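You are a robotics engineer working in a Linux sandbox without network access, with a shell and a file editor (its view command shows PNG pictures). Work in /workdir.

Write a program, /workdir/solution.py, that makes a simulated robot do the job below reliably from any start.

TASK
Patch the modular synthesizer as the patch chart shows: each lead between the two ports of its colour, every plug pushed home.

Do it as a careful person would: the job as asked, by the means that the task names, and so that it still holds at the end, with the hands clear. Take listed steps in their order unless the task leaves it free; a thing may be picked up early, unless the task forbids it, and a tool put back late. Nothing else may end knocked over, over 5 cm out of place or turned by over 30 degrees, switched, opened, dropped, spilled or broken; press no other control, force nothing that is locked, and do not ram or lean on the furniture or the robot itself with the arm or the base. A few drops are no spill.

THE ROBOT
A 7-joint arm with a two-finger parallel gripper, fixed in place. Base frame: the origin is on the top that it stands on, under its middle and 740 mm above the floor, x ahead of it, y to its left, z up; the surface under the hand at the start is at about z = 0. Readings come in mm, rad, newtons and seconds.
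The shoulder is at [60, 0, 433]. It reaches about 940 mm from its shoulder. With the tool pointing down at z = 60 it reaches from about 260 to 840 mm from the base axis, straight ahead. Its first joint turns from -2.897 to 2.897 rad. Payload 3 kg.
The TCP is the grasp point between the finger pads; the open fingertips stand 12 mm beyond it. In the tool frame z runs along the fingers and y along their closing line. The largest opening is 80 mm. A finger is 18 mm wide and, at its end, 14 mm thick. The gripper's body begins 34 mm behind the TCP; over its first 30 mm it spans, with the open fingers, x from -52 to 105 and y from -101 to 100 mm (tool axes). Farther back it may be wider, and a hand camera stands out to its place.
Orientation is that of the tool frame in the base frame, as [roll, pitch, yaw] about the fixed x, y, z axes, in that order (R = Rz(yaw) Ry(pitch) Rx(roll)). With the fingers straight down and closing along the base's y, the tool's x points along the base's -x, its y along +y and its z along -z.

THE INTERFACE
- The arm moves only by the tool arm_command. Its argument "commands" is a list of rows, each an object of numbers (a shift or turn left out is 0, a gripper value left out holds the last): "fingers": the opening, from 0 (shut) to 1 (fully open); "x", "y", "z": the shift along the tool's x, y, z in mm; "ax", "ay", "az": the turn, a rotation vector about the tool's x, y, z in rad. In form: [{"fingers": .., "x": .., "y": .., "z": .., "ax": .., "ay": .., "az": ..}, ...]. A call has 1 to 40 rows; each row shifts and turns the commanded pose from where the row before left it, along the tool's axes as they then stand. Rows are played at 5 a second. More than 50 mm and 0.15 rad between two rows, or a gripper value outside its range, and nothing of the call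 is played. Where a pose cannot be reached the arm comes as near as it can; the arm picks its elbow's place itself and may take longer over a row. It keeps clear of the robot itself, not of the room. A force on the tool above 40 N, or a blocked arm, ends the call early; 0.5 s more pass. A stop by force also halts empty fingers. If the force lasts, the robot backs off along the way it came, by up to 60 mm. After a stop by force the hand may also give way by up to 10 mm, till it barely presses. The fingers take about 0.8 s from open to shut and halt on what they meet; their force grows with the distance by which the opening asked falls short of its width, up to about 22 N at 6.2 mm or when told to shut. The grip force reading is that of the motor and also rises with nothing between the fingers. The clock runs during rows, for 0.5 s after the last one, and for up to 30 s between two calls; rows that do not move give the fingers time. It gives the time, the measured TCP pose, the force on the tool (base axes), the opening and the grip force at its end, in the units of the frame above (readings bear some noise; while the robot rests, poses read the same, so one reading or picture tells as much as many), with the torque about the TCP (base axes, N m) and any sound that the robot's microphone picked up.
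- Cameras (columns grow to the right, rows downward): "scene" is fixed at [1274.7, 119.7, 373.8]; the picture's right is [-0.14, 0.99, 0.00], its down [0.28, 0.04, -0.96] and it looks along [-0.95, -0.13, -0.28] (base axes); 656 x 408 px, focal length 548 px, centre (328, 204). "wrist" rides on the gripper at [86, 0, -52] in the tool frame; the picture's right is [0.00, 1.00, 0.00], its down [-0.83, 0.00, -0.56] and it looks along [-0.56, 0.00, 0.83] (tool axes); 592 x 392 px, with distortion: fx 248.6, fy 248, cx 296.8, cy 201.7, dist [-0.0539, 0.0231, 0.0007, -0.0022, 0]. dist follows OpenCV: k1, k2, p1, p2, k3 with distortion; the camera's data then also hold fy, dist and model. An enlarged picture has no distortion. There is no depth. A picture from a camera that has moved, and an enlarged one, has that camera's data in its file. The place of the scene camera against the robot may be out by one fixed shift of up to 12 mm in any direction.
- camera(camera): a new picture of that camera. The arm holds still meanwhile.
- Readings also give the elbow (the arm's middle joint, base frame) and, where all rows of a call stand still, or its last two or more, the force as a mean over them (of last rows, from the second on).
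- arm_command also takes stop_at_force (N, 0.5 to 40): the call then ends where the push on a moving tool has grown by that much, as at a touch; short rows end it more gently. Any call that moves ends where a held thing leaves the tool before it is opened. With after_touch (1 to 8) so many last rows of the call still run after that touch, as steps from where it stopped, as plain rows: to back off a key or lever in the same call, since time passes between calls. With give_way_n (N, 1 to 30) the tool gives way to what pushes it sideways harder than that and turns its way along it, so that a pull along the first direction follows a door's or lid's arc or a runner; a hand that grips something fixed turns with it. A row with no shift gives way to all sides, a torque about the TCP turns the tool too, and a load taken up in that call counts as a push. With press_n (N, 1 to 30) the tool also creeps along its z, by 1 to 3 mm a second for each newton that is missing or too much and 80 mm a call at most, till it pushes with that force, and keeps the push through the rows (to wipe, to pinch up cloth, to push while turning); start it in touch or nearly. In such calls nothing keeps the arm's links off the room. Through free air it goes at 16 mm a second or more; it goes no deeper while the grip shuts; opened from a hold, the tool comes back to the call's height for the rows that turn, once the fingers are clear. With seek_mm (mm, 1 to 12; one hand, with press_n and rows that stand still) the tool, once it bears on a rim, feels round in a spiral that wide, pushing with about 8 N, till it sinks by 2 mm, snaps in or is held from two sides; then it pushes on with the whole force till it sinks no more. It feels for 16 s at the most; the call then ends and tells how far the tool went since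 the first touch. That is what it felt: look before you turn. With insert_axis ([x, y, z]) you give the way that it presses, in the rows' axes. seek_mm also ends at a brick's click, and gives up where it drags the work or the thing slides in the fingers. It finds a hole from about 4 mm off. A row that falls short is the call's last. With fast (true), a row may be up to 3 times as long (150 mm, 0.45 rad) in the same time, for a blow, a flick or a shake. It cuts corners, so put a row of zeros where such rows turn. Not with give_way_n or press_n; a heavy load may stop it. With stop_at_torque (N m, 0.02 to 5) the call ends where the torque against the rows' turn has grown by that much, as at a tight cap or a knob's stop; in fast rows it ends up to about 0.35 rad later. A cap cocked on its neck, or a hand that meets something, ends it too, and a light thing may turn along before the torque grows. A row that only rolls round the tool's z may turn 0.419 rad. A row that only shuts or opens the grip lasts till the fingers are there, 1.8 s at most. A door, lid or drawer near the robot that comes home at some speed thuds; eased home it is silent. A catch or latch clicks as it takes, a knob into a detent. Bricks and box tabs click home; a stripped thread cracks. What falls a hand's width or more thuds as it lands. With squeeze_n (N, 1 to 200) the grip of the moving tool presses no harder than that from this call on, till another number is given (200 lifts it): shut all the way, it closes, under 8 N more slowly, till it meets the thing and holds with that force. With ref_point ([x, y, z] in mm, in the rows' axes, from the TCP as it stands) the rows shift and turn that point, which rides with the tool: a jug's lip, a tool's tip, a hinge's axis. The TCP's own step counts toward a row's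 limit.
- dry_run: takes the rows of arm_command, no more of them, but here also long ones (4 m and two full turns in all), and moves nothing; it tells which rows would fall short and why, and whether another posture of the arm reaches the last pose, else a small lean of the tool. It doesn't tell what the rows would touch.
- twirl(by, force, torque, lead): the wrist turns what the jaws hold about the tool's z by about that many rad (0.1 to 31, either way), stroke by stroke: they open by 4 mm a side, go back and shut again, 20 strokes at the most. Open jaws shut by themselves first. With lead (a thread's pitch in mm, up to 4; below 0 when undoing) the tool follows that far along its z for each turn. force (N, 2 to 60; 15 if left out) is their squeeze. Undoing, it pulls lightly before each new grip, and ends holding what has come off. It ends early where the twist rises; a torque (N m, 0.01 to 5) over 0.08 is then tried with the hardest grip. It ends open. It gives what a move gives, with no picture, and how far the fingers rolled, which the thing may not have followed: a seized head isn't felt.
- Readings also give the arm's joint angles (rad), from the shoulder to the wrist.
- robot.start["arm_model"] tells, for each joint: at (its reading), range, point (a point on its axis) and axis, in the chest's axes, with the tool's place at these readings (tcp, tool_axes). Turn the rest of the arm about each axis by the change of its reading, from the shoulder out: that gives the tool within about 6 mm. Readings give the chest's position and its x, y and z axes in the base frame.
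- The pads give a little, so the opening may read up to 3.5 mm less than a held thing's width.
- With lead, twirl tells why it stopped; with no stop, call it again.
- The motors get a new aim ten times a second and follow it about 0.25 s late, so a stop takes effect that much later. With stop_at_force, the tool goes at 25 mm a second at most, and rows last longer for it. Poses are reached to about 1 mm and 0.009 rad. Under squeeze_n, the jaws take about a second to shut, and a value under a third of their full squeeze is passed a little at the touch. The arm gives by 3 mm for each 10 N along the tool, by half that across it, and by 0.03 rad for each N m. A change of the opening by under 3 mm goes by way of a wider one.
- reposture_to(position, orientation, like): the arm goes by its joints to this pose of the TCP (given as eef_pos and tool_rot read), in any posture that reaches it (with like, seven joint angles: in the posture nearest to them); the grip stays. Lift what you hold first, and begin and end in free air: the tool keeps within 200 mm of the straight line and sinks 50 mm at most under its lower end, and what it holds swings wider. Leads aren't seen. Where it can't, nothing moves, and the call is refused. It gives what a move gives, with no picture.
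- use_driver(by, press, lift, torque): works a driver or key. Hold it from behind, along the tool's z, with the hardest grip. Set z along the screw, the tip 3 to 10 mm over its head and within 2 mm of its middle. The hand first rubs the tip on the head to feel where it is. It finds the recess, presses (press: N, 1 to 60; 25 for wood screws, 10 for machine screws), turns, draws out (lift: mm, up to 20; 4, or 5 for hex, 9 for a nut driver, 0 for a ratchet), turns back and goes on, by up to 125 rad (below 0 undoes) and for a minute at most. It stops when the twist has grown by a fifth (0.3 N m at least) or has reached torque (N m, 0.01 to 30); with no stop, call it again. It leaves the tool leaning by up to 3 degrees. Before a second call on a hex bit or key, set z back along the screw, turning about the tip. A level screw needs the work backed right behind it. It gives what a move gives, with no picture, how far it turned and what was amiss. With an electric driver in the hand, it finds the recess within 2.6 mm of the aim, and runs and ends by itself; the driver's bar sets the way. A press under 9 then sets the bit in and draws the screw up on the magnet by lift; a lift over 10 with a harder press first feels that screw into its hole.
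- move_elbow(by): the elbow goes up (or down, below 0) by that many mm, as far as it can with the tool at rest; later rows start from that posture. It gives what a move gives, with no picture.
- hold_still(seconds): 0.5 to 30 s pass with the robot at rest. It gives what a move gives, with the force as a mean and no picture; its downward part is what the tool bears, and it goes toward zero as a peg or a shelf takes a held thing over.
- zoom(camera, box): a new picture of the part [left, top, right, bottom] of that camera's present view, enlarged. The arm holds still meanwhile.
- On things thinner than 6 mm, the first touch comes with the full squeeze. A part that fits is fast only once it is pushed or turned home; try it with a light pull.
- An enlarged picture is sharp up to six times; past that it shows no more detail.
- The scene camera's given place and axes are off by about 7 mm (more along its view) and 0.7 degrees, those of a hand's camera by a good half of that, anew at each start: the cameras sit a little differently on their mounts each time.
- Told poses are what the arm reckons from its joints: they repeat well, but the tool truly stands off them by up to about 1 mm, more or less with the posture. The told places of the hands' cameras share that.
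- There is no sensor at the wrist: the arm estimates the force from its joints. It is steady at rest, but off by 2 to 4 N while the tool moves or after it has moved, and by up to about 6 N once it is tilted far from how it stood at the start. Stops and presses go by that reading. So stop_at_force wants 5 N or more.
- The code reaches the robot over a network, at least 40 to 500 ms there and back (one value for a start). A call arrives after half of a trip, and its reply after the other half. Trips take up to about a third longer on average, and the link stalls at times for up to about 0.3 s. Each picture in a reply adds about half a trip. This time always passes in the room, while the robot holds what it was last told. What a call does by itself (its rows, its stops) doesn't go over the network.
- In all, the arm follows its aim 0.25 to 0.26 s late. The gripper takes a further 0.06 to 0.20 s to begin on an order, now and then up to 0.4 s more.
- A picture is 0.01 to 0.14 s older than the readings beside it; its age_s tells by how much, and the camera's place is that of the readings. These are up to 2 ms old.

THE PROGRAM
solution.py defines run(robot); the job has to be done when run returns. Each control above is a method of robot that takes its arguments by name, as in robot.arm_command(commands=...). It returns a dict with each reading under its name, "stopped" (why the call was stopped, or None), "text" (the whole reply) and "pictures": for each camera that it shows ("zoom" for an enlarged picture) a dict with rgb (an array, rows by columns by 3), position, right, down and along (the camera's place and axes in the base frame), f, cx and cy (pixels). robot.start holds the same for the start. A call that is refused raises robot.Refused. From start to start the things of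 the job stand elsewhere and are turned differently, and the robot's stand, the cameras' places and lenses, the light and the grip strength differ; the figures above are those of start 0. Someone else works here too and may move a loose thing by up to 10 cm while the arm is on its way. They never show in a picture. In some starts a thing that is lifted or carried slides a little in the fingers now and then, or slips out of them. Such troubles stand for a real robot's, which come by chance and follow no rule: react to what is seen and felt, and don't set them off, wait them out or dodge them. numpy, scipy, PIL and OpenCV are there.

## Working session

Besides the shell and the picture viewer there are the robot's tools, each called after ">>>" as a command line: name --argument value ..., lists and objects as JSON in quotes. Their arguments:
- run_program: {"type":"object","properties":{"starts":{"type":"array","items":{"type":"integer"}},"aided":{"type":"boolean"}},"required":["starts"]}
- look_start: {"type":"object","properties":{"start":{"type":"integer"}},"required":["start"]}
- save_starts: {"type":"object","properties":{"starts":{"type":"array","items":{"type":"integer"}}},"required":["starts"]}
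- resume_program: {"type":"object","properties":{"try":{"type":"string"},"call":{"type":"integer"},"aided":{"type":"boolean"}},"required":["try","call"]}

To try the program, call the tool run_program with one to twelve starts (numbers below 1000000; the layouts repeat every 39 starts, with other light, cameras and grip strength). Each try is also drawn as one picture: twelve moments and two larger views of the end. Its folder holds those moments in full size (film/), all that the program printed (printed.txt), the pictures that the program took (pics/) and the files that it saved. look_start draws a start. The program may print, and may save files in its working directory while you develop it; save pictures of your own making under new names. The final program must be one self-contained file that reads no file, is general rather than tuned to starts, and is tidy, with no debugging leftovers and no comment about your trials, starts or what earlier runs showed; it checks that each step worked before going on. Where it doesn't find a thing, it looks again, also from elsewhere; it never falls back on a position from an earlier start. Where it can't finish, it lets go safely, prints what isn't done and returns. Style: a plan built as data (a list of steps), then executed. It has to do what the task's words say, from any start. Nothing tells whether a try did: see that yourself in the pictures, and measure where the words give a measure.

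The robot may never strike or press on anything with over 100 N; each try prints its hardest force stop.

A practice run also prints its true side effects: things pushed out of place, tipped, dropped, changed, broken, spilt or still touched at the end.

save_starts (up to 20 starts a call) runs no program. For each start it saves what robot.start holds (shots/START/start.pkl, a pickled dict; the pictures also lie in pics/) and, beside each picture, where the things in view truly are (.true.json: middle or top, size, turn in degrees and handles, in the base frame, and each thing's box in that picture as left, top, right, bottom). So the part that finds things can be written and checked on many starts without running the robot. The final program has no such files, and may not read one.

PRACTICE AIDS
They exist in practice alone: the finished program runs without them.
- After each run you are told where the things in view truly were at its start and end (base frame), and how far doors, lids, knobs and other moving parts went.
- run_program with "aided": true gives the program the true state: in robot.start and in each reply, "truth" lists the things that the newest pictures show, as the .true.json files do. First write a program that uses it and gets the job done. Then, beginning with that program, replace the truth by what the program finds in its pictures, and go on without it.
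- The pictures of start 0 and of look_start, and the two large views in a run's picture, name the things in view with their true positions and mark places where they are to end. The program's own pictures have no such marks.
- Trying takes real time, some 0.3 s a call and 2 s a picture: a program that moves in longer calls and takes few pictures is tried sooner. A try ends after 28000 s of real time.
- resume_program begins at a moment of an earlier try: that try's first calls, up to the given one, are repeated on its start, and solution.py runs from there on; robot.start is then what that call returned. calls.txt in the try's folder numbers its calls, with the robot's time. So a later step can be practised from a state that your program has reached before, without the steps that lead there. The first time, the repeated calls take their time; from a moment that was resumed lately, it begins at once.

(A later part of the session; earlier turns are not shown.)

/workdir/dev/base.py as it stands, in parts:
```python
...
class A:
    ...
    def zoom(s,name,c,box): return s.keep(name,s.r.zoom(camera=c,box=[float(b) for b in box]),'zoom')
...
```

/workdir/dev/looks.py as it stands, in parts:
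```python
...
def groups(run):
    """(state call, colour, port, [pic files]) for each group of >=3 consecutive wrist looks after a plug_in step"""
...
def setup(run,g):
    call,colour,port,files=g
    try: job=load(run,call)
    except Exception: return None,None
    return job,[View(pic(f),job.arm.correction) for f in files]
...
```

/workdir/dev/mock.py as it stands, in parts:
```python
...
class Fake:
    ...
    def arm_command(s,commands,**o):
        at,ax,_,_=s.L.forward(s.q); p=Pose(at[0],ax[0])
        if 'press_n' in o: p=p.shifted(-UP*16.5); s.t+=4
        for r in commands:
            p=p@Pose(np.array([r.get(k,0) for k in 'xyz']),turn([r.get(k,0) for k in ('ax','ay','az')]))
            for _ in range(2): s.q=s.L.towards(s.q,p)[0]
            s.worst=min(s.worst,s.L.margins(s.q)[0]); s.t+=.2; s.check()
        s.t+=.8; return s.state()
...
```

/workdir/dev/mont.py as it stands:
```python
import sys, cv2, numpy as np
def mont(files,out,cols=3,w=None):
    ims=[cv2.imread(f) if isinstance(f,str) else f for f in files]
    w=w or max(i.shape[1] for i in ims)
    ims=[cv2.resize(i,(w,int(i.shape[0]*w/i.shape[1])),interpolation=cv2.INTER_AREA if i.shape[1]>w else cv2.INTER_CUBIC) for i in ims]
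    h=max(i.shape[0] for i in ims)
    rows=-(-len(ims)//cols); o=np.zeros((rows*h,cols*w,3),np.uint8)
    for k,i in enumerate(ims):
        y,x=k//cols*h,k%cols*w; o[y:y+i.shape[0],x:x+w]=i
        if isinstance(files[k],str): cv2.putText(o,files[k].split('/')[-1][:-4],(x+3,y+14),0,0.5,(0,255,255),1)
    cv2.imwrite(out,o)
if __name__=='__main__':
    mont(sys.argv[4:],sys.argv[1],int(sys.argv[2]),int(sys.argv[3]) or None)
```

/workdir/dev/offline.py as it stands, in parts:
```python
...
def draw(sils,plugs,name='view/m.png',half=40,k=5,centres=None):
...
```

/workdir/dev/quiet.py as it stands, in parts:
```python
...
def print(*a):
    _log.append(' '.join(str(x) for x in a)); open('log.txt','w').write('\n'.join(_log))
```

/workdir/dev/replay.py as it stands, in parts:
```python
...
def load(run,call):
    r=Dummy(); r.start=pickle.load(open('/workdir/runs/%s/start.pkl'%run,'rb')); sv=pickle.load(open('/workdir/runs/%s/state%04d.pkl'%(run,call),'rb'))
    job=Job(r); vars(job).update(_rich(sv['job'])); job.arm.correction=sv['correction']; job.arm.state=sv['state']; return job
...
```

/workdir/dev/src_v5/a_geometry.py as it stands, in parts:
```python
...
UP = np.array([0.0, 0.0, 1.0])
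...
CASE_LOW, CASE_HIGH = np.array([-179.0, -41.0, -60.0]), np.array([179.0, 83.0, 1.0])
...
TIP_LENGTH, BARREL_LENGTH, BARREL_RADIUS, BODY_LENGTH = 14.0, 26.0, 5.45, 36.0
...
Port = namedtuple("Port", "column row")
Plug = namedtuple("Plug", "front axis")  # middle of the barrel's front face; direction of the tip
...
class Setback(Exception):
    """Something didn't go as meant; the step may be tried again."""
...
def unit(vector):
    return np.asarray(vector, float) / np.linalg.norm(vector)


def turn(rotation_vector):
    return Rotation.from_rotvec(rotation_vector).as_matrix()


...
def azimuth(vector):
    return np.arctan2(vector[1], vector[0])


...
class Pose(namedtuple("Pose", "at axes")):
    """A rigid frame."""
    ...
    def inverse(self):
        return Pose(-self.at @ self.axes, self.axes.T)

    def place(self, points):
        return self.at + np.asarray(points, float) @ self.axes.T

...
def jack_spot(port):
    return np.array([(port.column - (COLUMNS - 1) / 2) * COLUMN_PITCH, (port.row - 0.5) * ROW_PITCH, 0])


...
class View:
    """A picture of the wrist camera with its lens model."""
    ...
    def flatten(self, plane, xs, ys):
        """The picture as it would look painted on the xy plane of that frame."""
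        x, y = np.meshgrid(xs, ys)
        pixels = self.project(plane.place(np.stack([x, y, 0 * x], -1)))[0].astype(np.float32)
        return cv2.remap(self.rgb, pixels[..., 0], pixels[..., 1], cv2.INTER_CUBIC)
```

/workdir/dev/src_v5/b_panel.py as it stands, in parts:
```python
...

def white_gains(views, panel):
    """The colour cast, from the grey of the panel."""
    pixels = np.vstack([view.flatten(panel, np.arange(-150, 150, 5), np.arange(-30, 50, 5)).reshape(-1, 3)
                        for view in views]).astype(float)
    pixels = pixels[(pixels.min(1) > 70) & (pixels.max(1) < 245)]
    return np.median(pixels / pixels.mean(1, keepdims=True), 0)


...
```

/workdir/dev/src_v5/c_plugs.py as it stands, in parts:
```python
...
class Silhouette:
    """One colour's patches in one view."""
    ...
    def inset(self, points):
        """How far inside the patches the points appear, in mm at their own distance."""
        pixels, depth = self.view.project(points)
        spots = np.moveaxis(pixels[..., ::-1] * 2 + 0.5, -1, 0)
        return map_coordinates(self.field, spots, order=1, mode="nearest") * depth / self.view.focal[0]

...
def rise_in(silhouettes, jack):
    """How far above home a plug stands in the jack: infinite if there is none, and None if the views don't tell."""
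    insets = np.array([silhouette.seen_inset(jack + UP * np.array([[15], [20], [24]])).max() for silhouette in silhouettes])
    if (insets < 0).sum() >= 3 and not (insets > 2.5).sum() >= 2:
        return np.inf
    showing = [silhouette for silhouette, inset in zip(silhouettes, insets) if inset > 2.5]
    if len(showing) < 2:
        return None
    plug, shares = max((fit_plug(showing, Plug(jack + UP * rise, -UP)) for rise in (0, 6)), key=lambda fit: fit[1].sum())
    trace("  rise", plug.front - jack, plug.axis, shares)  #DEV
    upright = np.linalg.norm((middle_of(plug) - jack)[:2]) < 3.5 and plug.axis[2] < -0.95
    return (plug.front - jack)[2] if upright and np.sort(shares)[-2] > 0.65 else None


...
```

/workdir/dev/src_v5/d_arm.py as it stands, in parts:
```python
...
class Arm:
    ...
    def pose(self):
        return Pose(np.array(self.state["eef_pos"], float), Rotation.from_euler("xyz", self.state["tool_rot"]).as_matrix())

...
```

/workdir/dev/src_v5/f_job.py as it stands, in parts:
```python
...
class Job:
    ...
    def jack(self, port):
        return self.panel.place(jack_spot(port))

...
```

View /workdir/view/m.png

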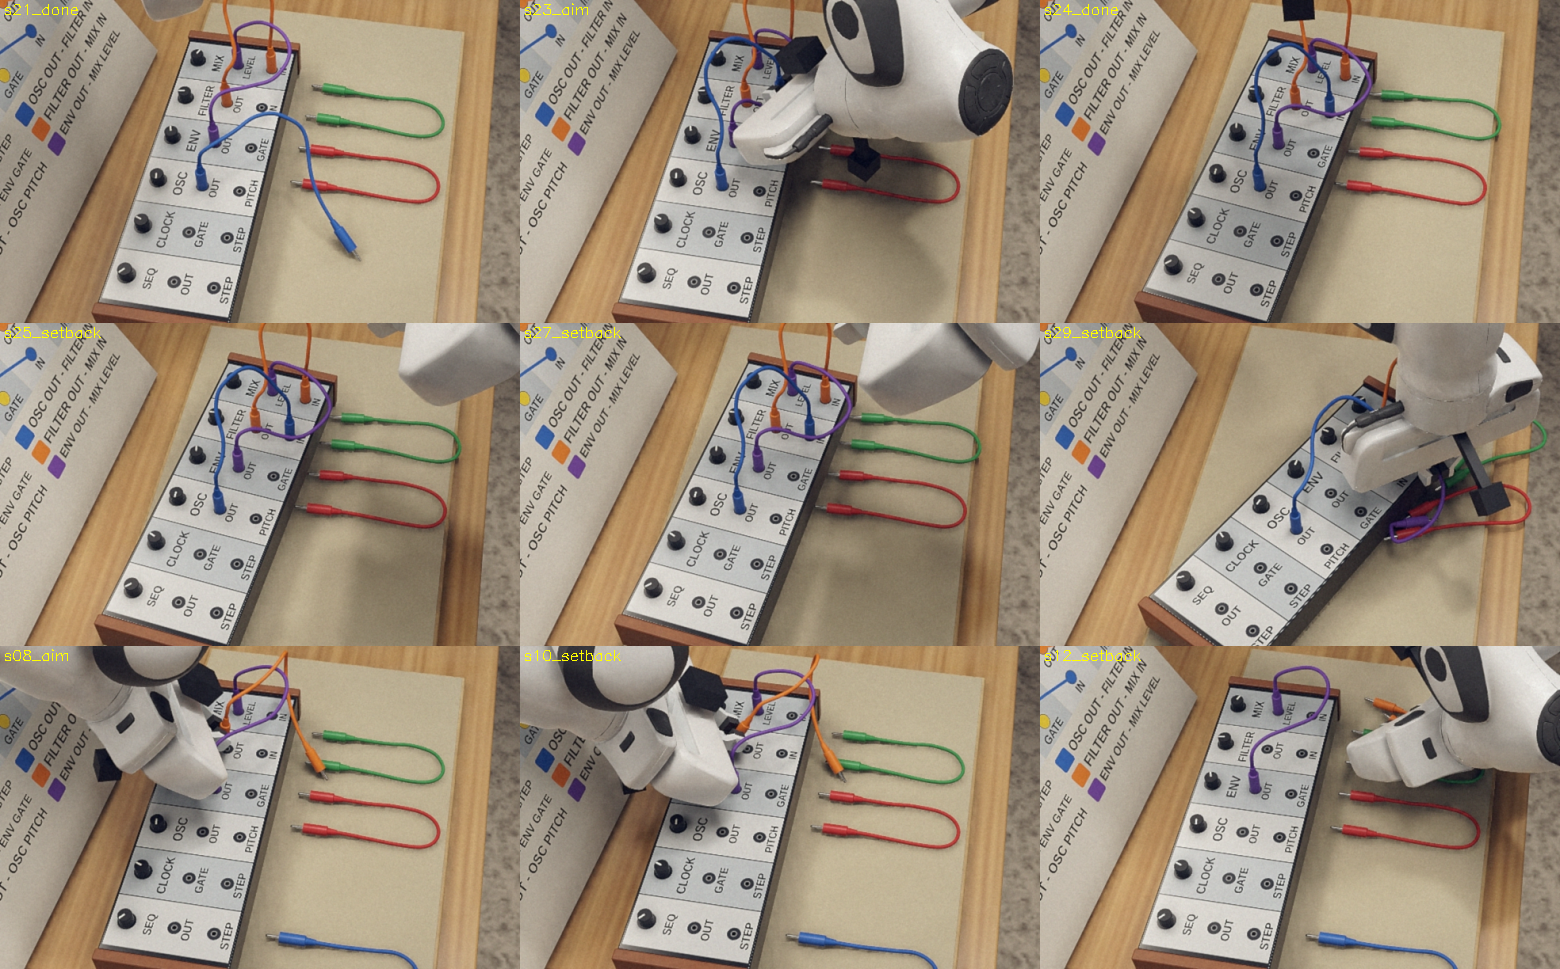

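```bash
cd /workdir; grep -n "" runs/022_start33/calls.txt | sed -n '268,284p' | cut -c1-230
```

```text
268:268 559.7 s zoom
269:269 561.0 s arm_command
270:270 566.3 s arm_command
271:271 566.4 s zoom
272:272 568.7 s arm_command
273:273 569.6 s arm_command
274:274 569.7 s zoom
275:275 575.5 s arm_command
276:276 576.5 s arm_command
277:277 578.0 s arm_command
278:278 580.7 s arm_command
279:279 580.8 s zoom
280:280 585.0 s arm_command
281:281 586.5 s arm_command
282:282 586.6 s camera
283:283 588.0 s arm_command
284:284 588.1 s camera
```

```bash
cd /workdir; cat > dev/e11.py <<'E'
import numpy as np, cv2
def run(robot):
    def shot(n):
        z = robot.zoom(camera="scene", box=[215.0, 130.0, 375.0, 230.0])["pictures"]["zoom"]["rgb"]
        cv2.imwrite("z%02d.png" % n, z[:, :, ::-1])
        cv2.imwrite("w%02d.png" % n, robot.camera(camera="wrist")["pictures"]["wrist"]["rgb"][:, :, ::-1])
    shot(0)
    r = robot.arm_command(commands=[{"fingers": 0.3}]); print(r["ft_force"], r["gripper_width"]); shot(1)
    for k in range(7):
        r = robot.arm_command(commands=[{"z": -5}, {"z": -5}]); print(k, r["ft_force"], r["eef_pos"]); shot(2 + k)
E
cp dev/e11.py solution.py
```

```text
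(no output)
```

>>> resume_program --try "022_start33" --call 275

```text
start 33: the program ran to its end; ended at 588 s after 26 calls; force stops 1, the hardest at 42 N; side effects: wj purple lead is still touched; picture: runs/023_start33/film.png
truly, at the start (base frame, mm): red patch lead middle [453.0, 258.0, 14.0]; red plug middle [475.0, 177.0, 17.0], turned 180.0 degrees; red plug middle [431.0, 177.0, 17.0], turned -180.0 degrees; yellow patch lead middle [717.0, 258.0, 14.0]; yellow plug middle [739.0, 177.0, 17.0], turned 180.0 degrees; yellow plug middle [695.0, 177.0, 17.0], turned -180.0 degrees; green patch lead middle [365.0, 258.0, 14.0]; green plug middle [387.0, 177.0, 17.0], turned 180.0 degrees; green plug middle [343.0, 177.0, 17.0], turned -180.0 degrees; blue patch lead middle [629.0, 258.0, 14.0]; blue plug middle [651.0, 177.0, 17.0], turned 180.0 degrees; blue plug middle [607.0, 177.0, 17.0], turned -180.0 degrees; orange patch lead middle [277.0, 258.0, 14.0]; orange plug middle [299.0, 177.0, 17.0], turned 180.0 degrees; orange plug middle [255.0, 177.0, 17.0], turned -180.0 degrees; purple patch lead middle [541.0, 258.0, 14.0]
truly, at the end (base frame, mm): red patch lead middle [454.0, 259.0, 14.0]; red plug middle [477.0, 177.0, 16.0], turned 180.0 degrees; red plug middle [431.0, 178.0, 16.0], turned -179.0 degrees; yellow patch lead middle [716.0, 265.0, 14.0]; yellow plug middle [770.0, 194.0, 17.0], turned -160.0 degrees; yellow plug middle [686.0, 180.0, 17.0], turned 176.0 degrees; green patch lead middle [366.0, 258.0, 14.0]; green plug middle [386.0, 177.0, 17.0], turned 179.0 degrees; green plug middle [342.0, 177.0, 17.0], turned 177.0 degrees; blue patch lead middle [460.0, 88.0, 140.0]; blue plug middle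 [415.0, 118.0, 68.0], turned -42.0 degrees; blue plug middle [524.0, 77.0, 68.0], turned -150.0 degrees; orange patch lead middle [375.0, 101.0, 144.0]; orange plug middle [414.0, 80.0, 68.0], turned 27.0 degrees; orange plug middle [360.0, 120.0, 68.0], turned 169.0 degrees; purple patch lead middle [428.0, 132.0, 102.0]
[2.2, -0.7, 0.4] 23.0
0 [0.3, -1.1, 1.0] [421.2, 122.8, 82.0]
1 [0.5, 0.4, 1.9] [425.3, 130.0, 87.9]
2 [-0.2, -0.8, 1.0] [429.1, 136.0, 93.6]
3 [0.5, -5.6, 0.7] [433.1, 143.3, 99.8]
4 [-1.8, -6.2, -0.8] [435.8, 148.7, 105.1]
5 [-4.6, -11.4, -0.6] [438.7, 153.9, 110.0]
6 [-4.1, -11.0, 0.4] [442.8, 160.8, 115.2]
```

```bash
cd /workdir; r=runs/023_start33; python3 dev/mont.py view/m.png 3 530 $r/z01.png $r/z05.png $r/z08.png $r/w01.png $r/w05.png $r/w08.png
```

```text
(no output)
```

View /workdir/view/m.png

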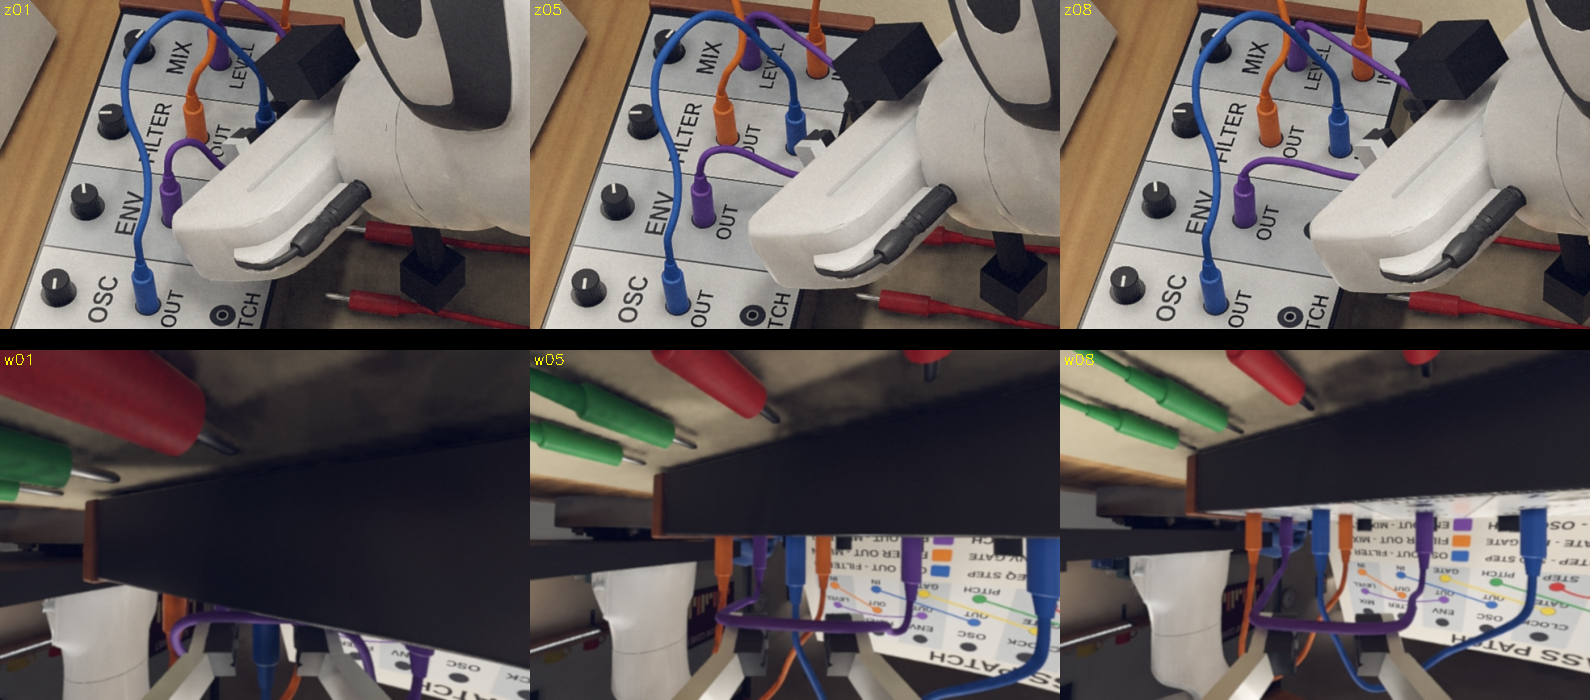

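```bash
cd /workdir; cat dev/looks.py; cat dev/replay.py | head -40
```

```text
exec(open('/workdir/dev/replay.py').read())
import re
def groups(run):
    """(state call, colour, port, [pic files]) for each group of >=3 consecutive wrist looks after a plug_in step"""
    calls=[l.split() for l in open('/workdir/runs/%s/calls.txt'%run) if l[0].isdigit()]
    cams=[int(c[0]) for c in calls if c[3] in('camera','zoom')]
    files=[f for f in sorted(glob.glob('/workdir/runs/%s/pics/*.png'%run),key=lambda f:int(os.path.basename(f).split('_')[0])) if '000_' not in f]
    steps=[(int(m.group(3)),m.group(1),Port(int(m.group(2)[0]),'FB'.index(m.group(2)[1]))) for m in re.finditer(r'STEP plug_in (\w+) (\w\w) \S+ call (\d+)',open('/workdir/runs/%s/log.txt'%run).read())]
    gs=[]
    for c,f in zip(cams,files):
        if 'wrist' not in f: continue
        if gs and c-gs[-1][-1][0]==2: gs[-1].append((c,f))
        else: gs.append([(c,f)])
    out=[]
    for g in gs:
        st=[s for s in steps if s[0]<=g[0][0]]
        if len(g)>=3 and st and os.path.exists('/workdir/runs/%s/state%04d.pkl'%(run,st[-1][0])): out.append((*st[-1],[f for _,f in g]))
    return out
def setup(run,g):
    call,colour,port,files=g
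    try: job=load(run,call)
    except Exception: return None,None
    return job,[View(pic(f),job.arm.correction) for f in files]
def wanted_for(job,colour):
    def wanted(points):
        free=[np.linalg.norm(points-anchor-UP*18,axis=-1)>22 for anchor in job.anchors(colour)]
        return np.all([job.in_free_air(points),*free],axis=0)
    return wanted
exec(open('/workdir/dev/offline.py').read())
_h=open('/workdir/dev/hooks.py').read(); exec(_h[_h.index('def _plain'):_h.index('def checkpoint')])
class Dummy:
    class Refused(Exception): pass
def load(run,call):
    r=Dummy(); r.start=pickle.load(open('/workdir/runs/%s/start.pkl'%run,'rb')); sv=pickle.load(open('/workdir/runs/%s/state%04d.pkl'%(run,call),'rb'))
    job=Job(r); vars(job).update(_rich(sv['job'])); job.arm.correction=sv['correction']; job.arm.state=sv['state']; return job
def views_of(job,run,nums): return [View(pic(glob.glob('/workdir/runs/%s/pics/%03d_*.png'%(run,n))[0]),job.arm.correction) for n in nums]
def states(run): return sorted(int(f[-8:-4]) for f in glob.glob('/workdir/runs/%s/state*.pkl'%run))
```

```bash
cd /workdir; cat > dev/t15.py <<'E'
exec(open('/workdir/dev/looks.py').read())
def trace(*a): pass
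rows=[]
for run,colour,port in (('022_start5','orange',Port(4,1)),('022_start9','yellow',Port(1,1)),('022_start9','purple',Port(3,1)),('022_start9','green',Port(2,0))):
    for g in groups(run):
        job,views=setup(run,g)
        if job is None or port not in job.filled: continue
        sils=[Silhouette(v,colour,job.gains) for v in views]; r=rise_in(sils,job.jack(port))
        if r is not None and 2.8<r<99:
            print(run,g[0],r,len(views)); draw((sils*2)[:4],[Plug(job.jack(port),-UP)],'/tmp/x.png',half=30,k=5); rows.append(cv2.imread('/tmp/x.png'))
cv2.imwrite('view/m.png',np.vstack(rows[:5]))
E
python3 dev/t15.py
```

```text
022_start5 115 5.943004171855733 3
022_start5 325 8.357956341973548 4
022_start5 379 7.093618923002822 6
022_start9 394 6.3889811685493925 3
022_start9 404 7.6095027377274675 3
022_start9 404 3.1589012573908235 3
```

View /workdir/view/m.png

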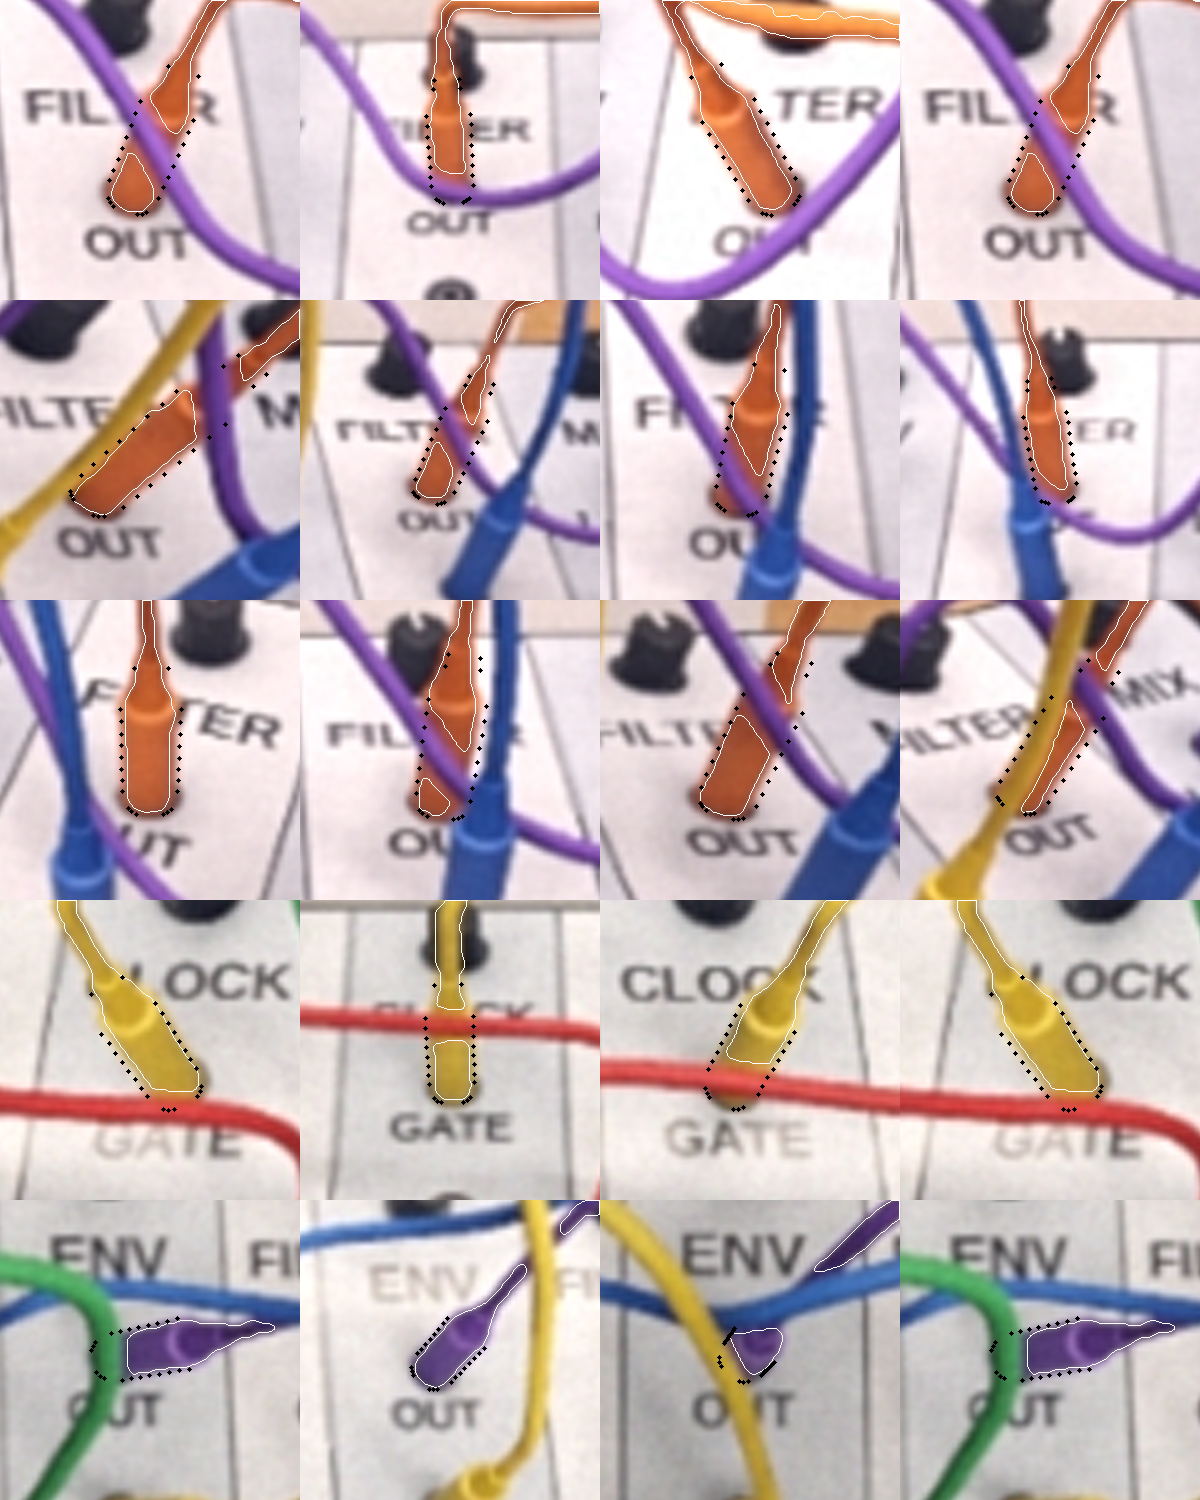

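```bash
cd /workdir; python3 - <<'E'
p='src/b_panel.py'; s=open(p).read()
new='''def panel_print(views, panel, margin=0):
    """The panel's print at 1 mm a pixel, with a margin round it: local contrast where no lead hides it."""
    xs, ys = (np.arange(CASE_LOW[k] + 8 - margin, CASE_HIGH[k] - 7 + margin) for k in (0, 1))
    total, count = np.zeros((2, len(ys), len(xs)), np.float32)
    for view in views:
        flat = view.flatten(panel, xs, ys).astype(np.float32)
        plain = cv2.erode(((np.ptp(flat, axis=2) < 0.3 * flat.max(2) + 10) & (flat.max(2) > 0)).astype(np.float32), np.ones((3, 3)))
        grey = np.log(flat.mean(2) + 30) * plain
        surround = cv2.GaussianBlur(grey, (0, 0), 5) / (cv2.GaussianBlur(plain, (0, 0), 5) + 1e-3)
        total, count = total + (grey - surround) * plain, count + plain
    return total / np.maximum(count, 2)


def follow_panel(views, panel, known_print):
    """The panel's frame where its print shows now, which may be some way from where it was."""
    wide, best = cv2.GaussianBlur(panel_print(views, panel, 130), (0, 0), 1.2), (0.0, None)
    known_print = cv2.GaussianBlur(known_print, (0, 0), 1.2)
    corner = CASE_LOW[:2] + 8
    for yaw in np.radians(np.arange(-36, 36.1, 1.5)):
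        axes = turn(UP * yaw)[:2, :2]
        warp = np.column_stack([axes, (axes - np.eye(2)) @ (corner - 130)])
        match = cv2.matchTemplate(cv2.warpAffine(wide, warp, wide.shape[::-1], flags=cv2.WARP_INVERSE_MAP | cv2.INTER_LINEAR),
                                  known_print, cv2.TM_CCORR_NORMED)
        _, score, _, spot = cv2.minMaxLoc(match)
        if score > best[0]:
            best = (score, np.column_stack([axes, warp @ [*spot, 1]]).astype(np.float32))
    trace("follow", best[0])  #DEV
    if best[0] < 0.4:
        raise Setback("the synthesizer doesn't show where it stood")
    warp = best[1]
    with contextlib.suppress(cv2.error):
        warp = cv2.findTransformECC(known_print, wide, warp.copy(), cv2.MOTION_EUCLIDEAN)[1]
    return panel @ Pose(np.r_[warp @ [*-corner, 1] + corner - 130, 0], turn(UP * np.arctan2(warp[1, 0], warp[0, 0])))


def white_gains('''
s=s.replace("def white_gains(",new)
open(p,'w').write(s)
p='src/c_plugs.py'; s=open(p).read()
s=s.replace('''    return (plug.front - jack)[2] if upright and np.sort(shares)[-2] > 0.65 else None
''','''    rise = (plug.front - jack)[2]
    # A cable across the plug's foot makes it look raised; one view of the foot settles that.
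    foot = max(silhouette.inset(jack + unit((silhouette.view.pose.at - jack) * [1, 1, 0]) * BARREL_RADIUS + UP * [[2.5]])[0]
               for silhouette in showing)
    return rise if upright and np.sort(shares)[-2] > 0.65 and (rise < 2.5 or foot < 0) else None
''')
open(p,'w').write(s)
E
cat > dev/t16.py <<'E'
exec(open('/workdir/dev/looks.py').read())
sc=[0]
def trace(*a):
    if a[0]=='follow': sc[0]=a[1]
for run in sys.argv[1:]:
    gs=groups(run); job=load(run,gs[0][0])
    files=sorted(glob.glob('/workdir/runs/%s/pics/*_wrist.png'%run)); files=[f for f in files if '000_' not in f and int(os.path.basename(f)[:3])<=gs[0][0]+1][-4:]
    ref=panel_print([View(pic(f),job.arm.correction) for f in files],job.panel); cv2.imwrite('/tmp/ref.png',np.clip(128+ref*200,0,255))
    out=[]
    for g in gs:
        job,views=setup(run,g); t=time.time()
        try: p=follow_panel(views,job.panel,ref)
        except Setback: out.append('LOST %.2f'%sc[0]); continue
        d=job.panel.inverse()@p; out.append('%.2f(%.1f %.1f %.1f)'%(sc[0],d.at[0],d.at[1],azimuth(d.axes[:,0])*137))
        for c,ports in job.patch.items():
            sils=[Silhouette(v,c,job.gains) for v in views]
            for q in ports:
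                if q in job.filled:
                    r=rise_in(sils,(p if np.linalg.norm(d.at)>3 else job.panel).place(jack_spot(q)))
                    if r is not None and r>2.5: out.append('%s %s %.1f'%(c,tuple(q),r))
    print(run,*out,'cpu %.1f'%(time.time()-t))
E
(python3 dev/t16.py 022_start33 022_start5 022_start3 > /tmp/a.txt 2>&1 & python3 dev/t16.py 022_start9 022_start7 > /tmp/b.txt 2>&1; wait); cat /tmp/a.txt /tmp/b.txt
```

```text
[ WARN:0@0.669] global loadsave.cpp:1063 imwrite_ Unsupported depth image for selected encoder is fallbacked to CV_8U.
022_start33 0.92(-0.2 0.1 0.0) 0.90(-0.1 0.2 0.1) 0.86(0.2 0.4 0.0) 0.87(-0.2 0.4 -0.0) 0.87(-0.1 0.5 0.1) 0.86(-0.1 0.6 0.2) 0.85(-0.1 0.5 0.1) 0.85(0.0 0.6 0.1) 0.82(-0.3 -20.3 -17.6) 0.82(-0.3 -20.4 -17.6) 0.85(-0.4 -20.5 -17.6) 0.83(-0.4 -20.5 -17.6) 0.84(-0.5 -20.6 -17.6) 0.84(-0.3 -20.4 -17.6) 0.80(-26.8 -69.2 -66.1) 0.81(-27.0 -69.2 -66.1) 0.74(-26.9 -69.2 -66.1) 0.80(-27.2 -69.4 -66.0) cpu 1.6
022_start5 0.93(-0.2 0.4 0.0) 0.89(-0.2 0.4 0.1) 0.86(-0.2 0.5 0.1) 0.84(0.0 0.4 0.1) 0.85(-0.1 0.3 0.1) 0.84(-0.2 0.6 0.2) 0.86(-0.2 0.4 0.2) 0.87(-0.2 0.4 0.2) 0.82(-0.1 0.3 0.2) 0.84(-0.3 0.1 0.2) 0.84(-0.4 0.4 0.2) 0.80(-0.2 0.2 0.0) 0.82(-0.4 0.5 0.2) 0.82(0.2 -0.2 0.1) orange (5, 0) 2.7 0.83(-0.2 0.4 0.1) 0.78(-0.6 0.4 0.1) 0.82(-0.4 0.5 0.1) 0.80(-0.2 0.1 0.1) 0.83(-0.4 0.5 0.1) cpu 8.4
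022_start3 0.92(-0.0 0.0 -0.0) 0.88(-0.3 0.0 -0.0) 0.88(-0.4 -0.0 0.0) 0.87(0.0 -0.1 0.1) 0.85(0.0 -0.1 0.2) 0.87(-0.2 0.0 0.1) 0.86(-0.0 0.1 0.1) 0.84(-0.2 0.1 0.0) 0.85(0.1 0.1 0.1) 0.84(-0.3 0.1 0.1) 0.82(-0.2 0.2 0.1) 0.83(-0.2 0.3 0.1) 0.78(-0.0 0.3 0.1) 0.83(-0.2 0.4 0.1) cpu 6.3
[ WARN:0@0.526] global loadsave.cpp:1063 imwrite_ Unsupported depth image for selected encoder is fallbacked to CV_8U.
022_start9 0.93(-0.1 -0.2 0.1) 0.89(0.1 0.2 0.2) 0.90(0.0 -0.1 0.2) 0.90(-0.1 0.2 0.2) 0.88(0.4 0.2 0.2) 0.84(0.5 -0.1 0.3) 0.85(0.3 0.3 0.2) 0.85(0.2 0.4 0.3) 0.86(0.2 0.2 0.3) 0.83(0.2 0.3 0.3) 0.84(0.3 0.4 0.3) 0.80(0.1 0.4 0.2) 0.81(0.3 0.7 0.1) yellow (1, 1) 6.4 0.81(0.2 0.7 0.1) green (2, 0) 3.2 0.81(0.3 0.6 0.0) 0.81(0.3 0.5 0.1) 0.84(0.2 0.5 0.1) cpu 7.9
022_start7 0.95(-0.1 0.1 -0.1) 0.91(-0.6 0.1 -0.1) 0.92(0.0 -0.2 -0.0) 0.88(-0.1 0.6 -0.2) 0.89(-0.0 0.7 0.1) 0.89(-0.2 0.4 0.0) 0.85(-0.5 0.6 0.1) 0.87(-0.3 0.8 -0.1) 0.88(-0.1 1.4 0.1) 0.85(0.0 1.0 0.1) 0.85(0.2 0.9 0.0) 0.82(-0.0 0.5 -0.1) 0.85(-0.3 0.9 -0.1) cpu 6.8
```

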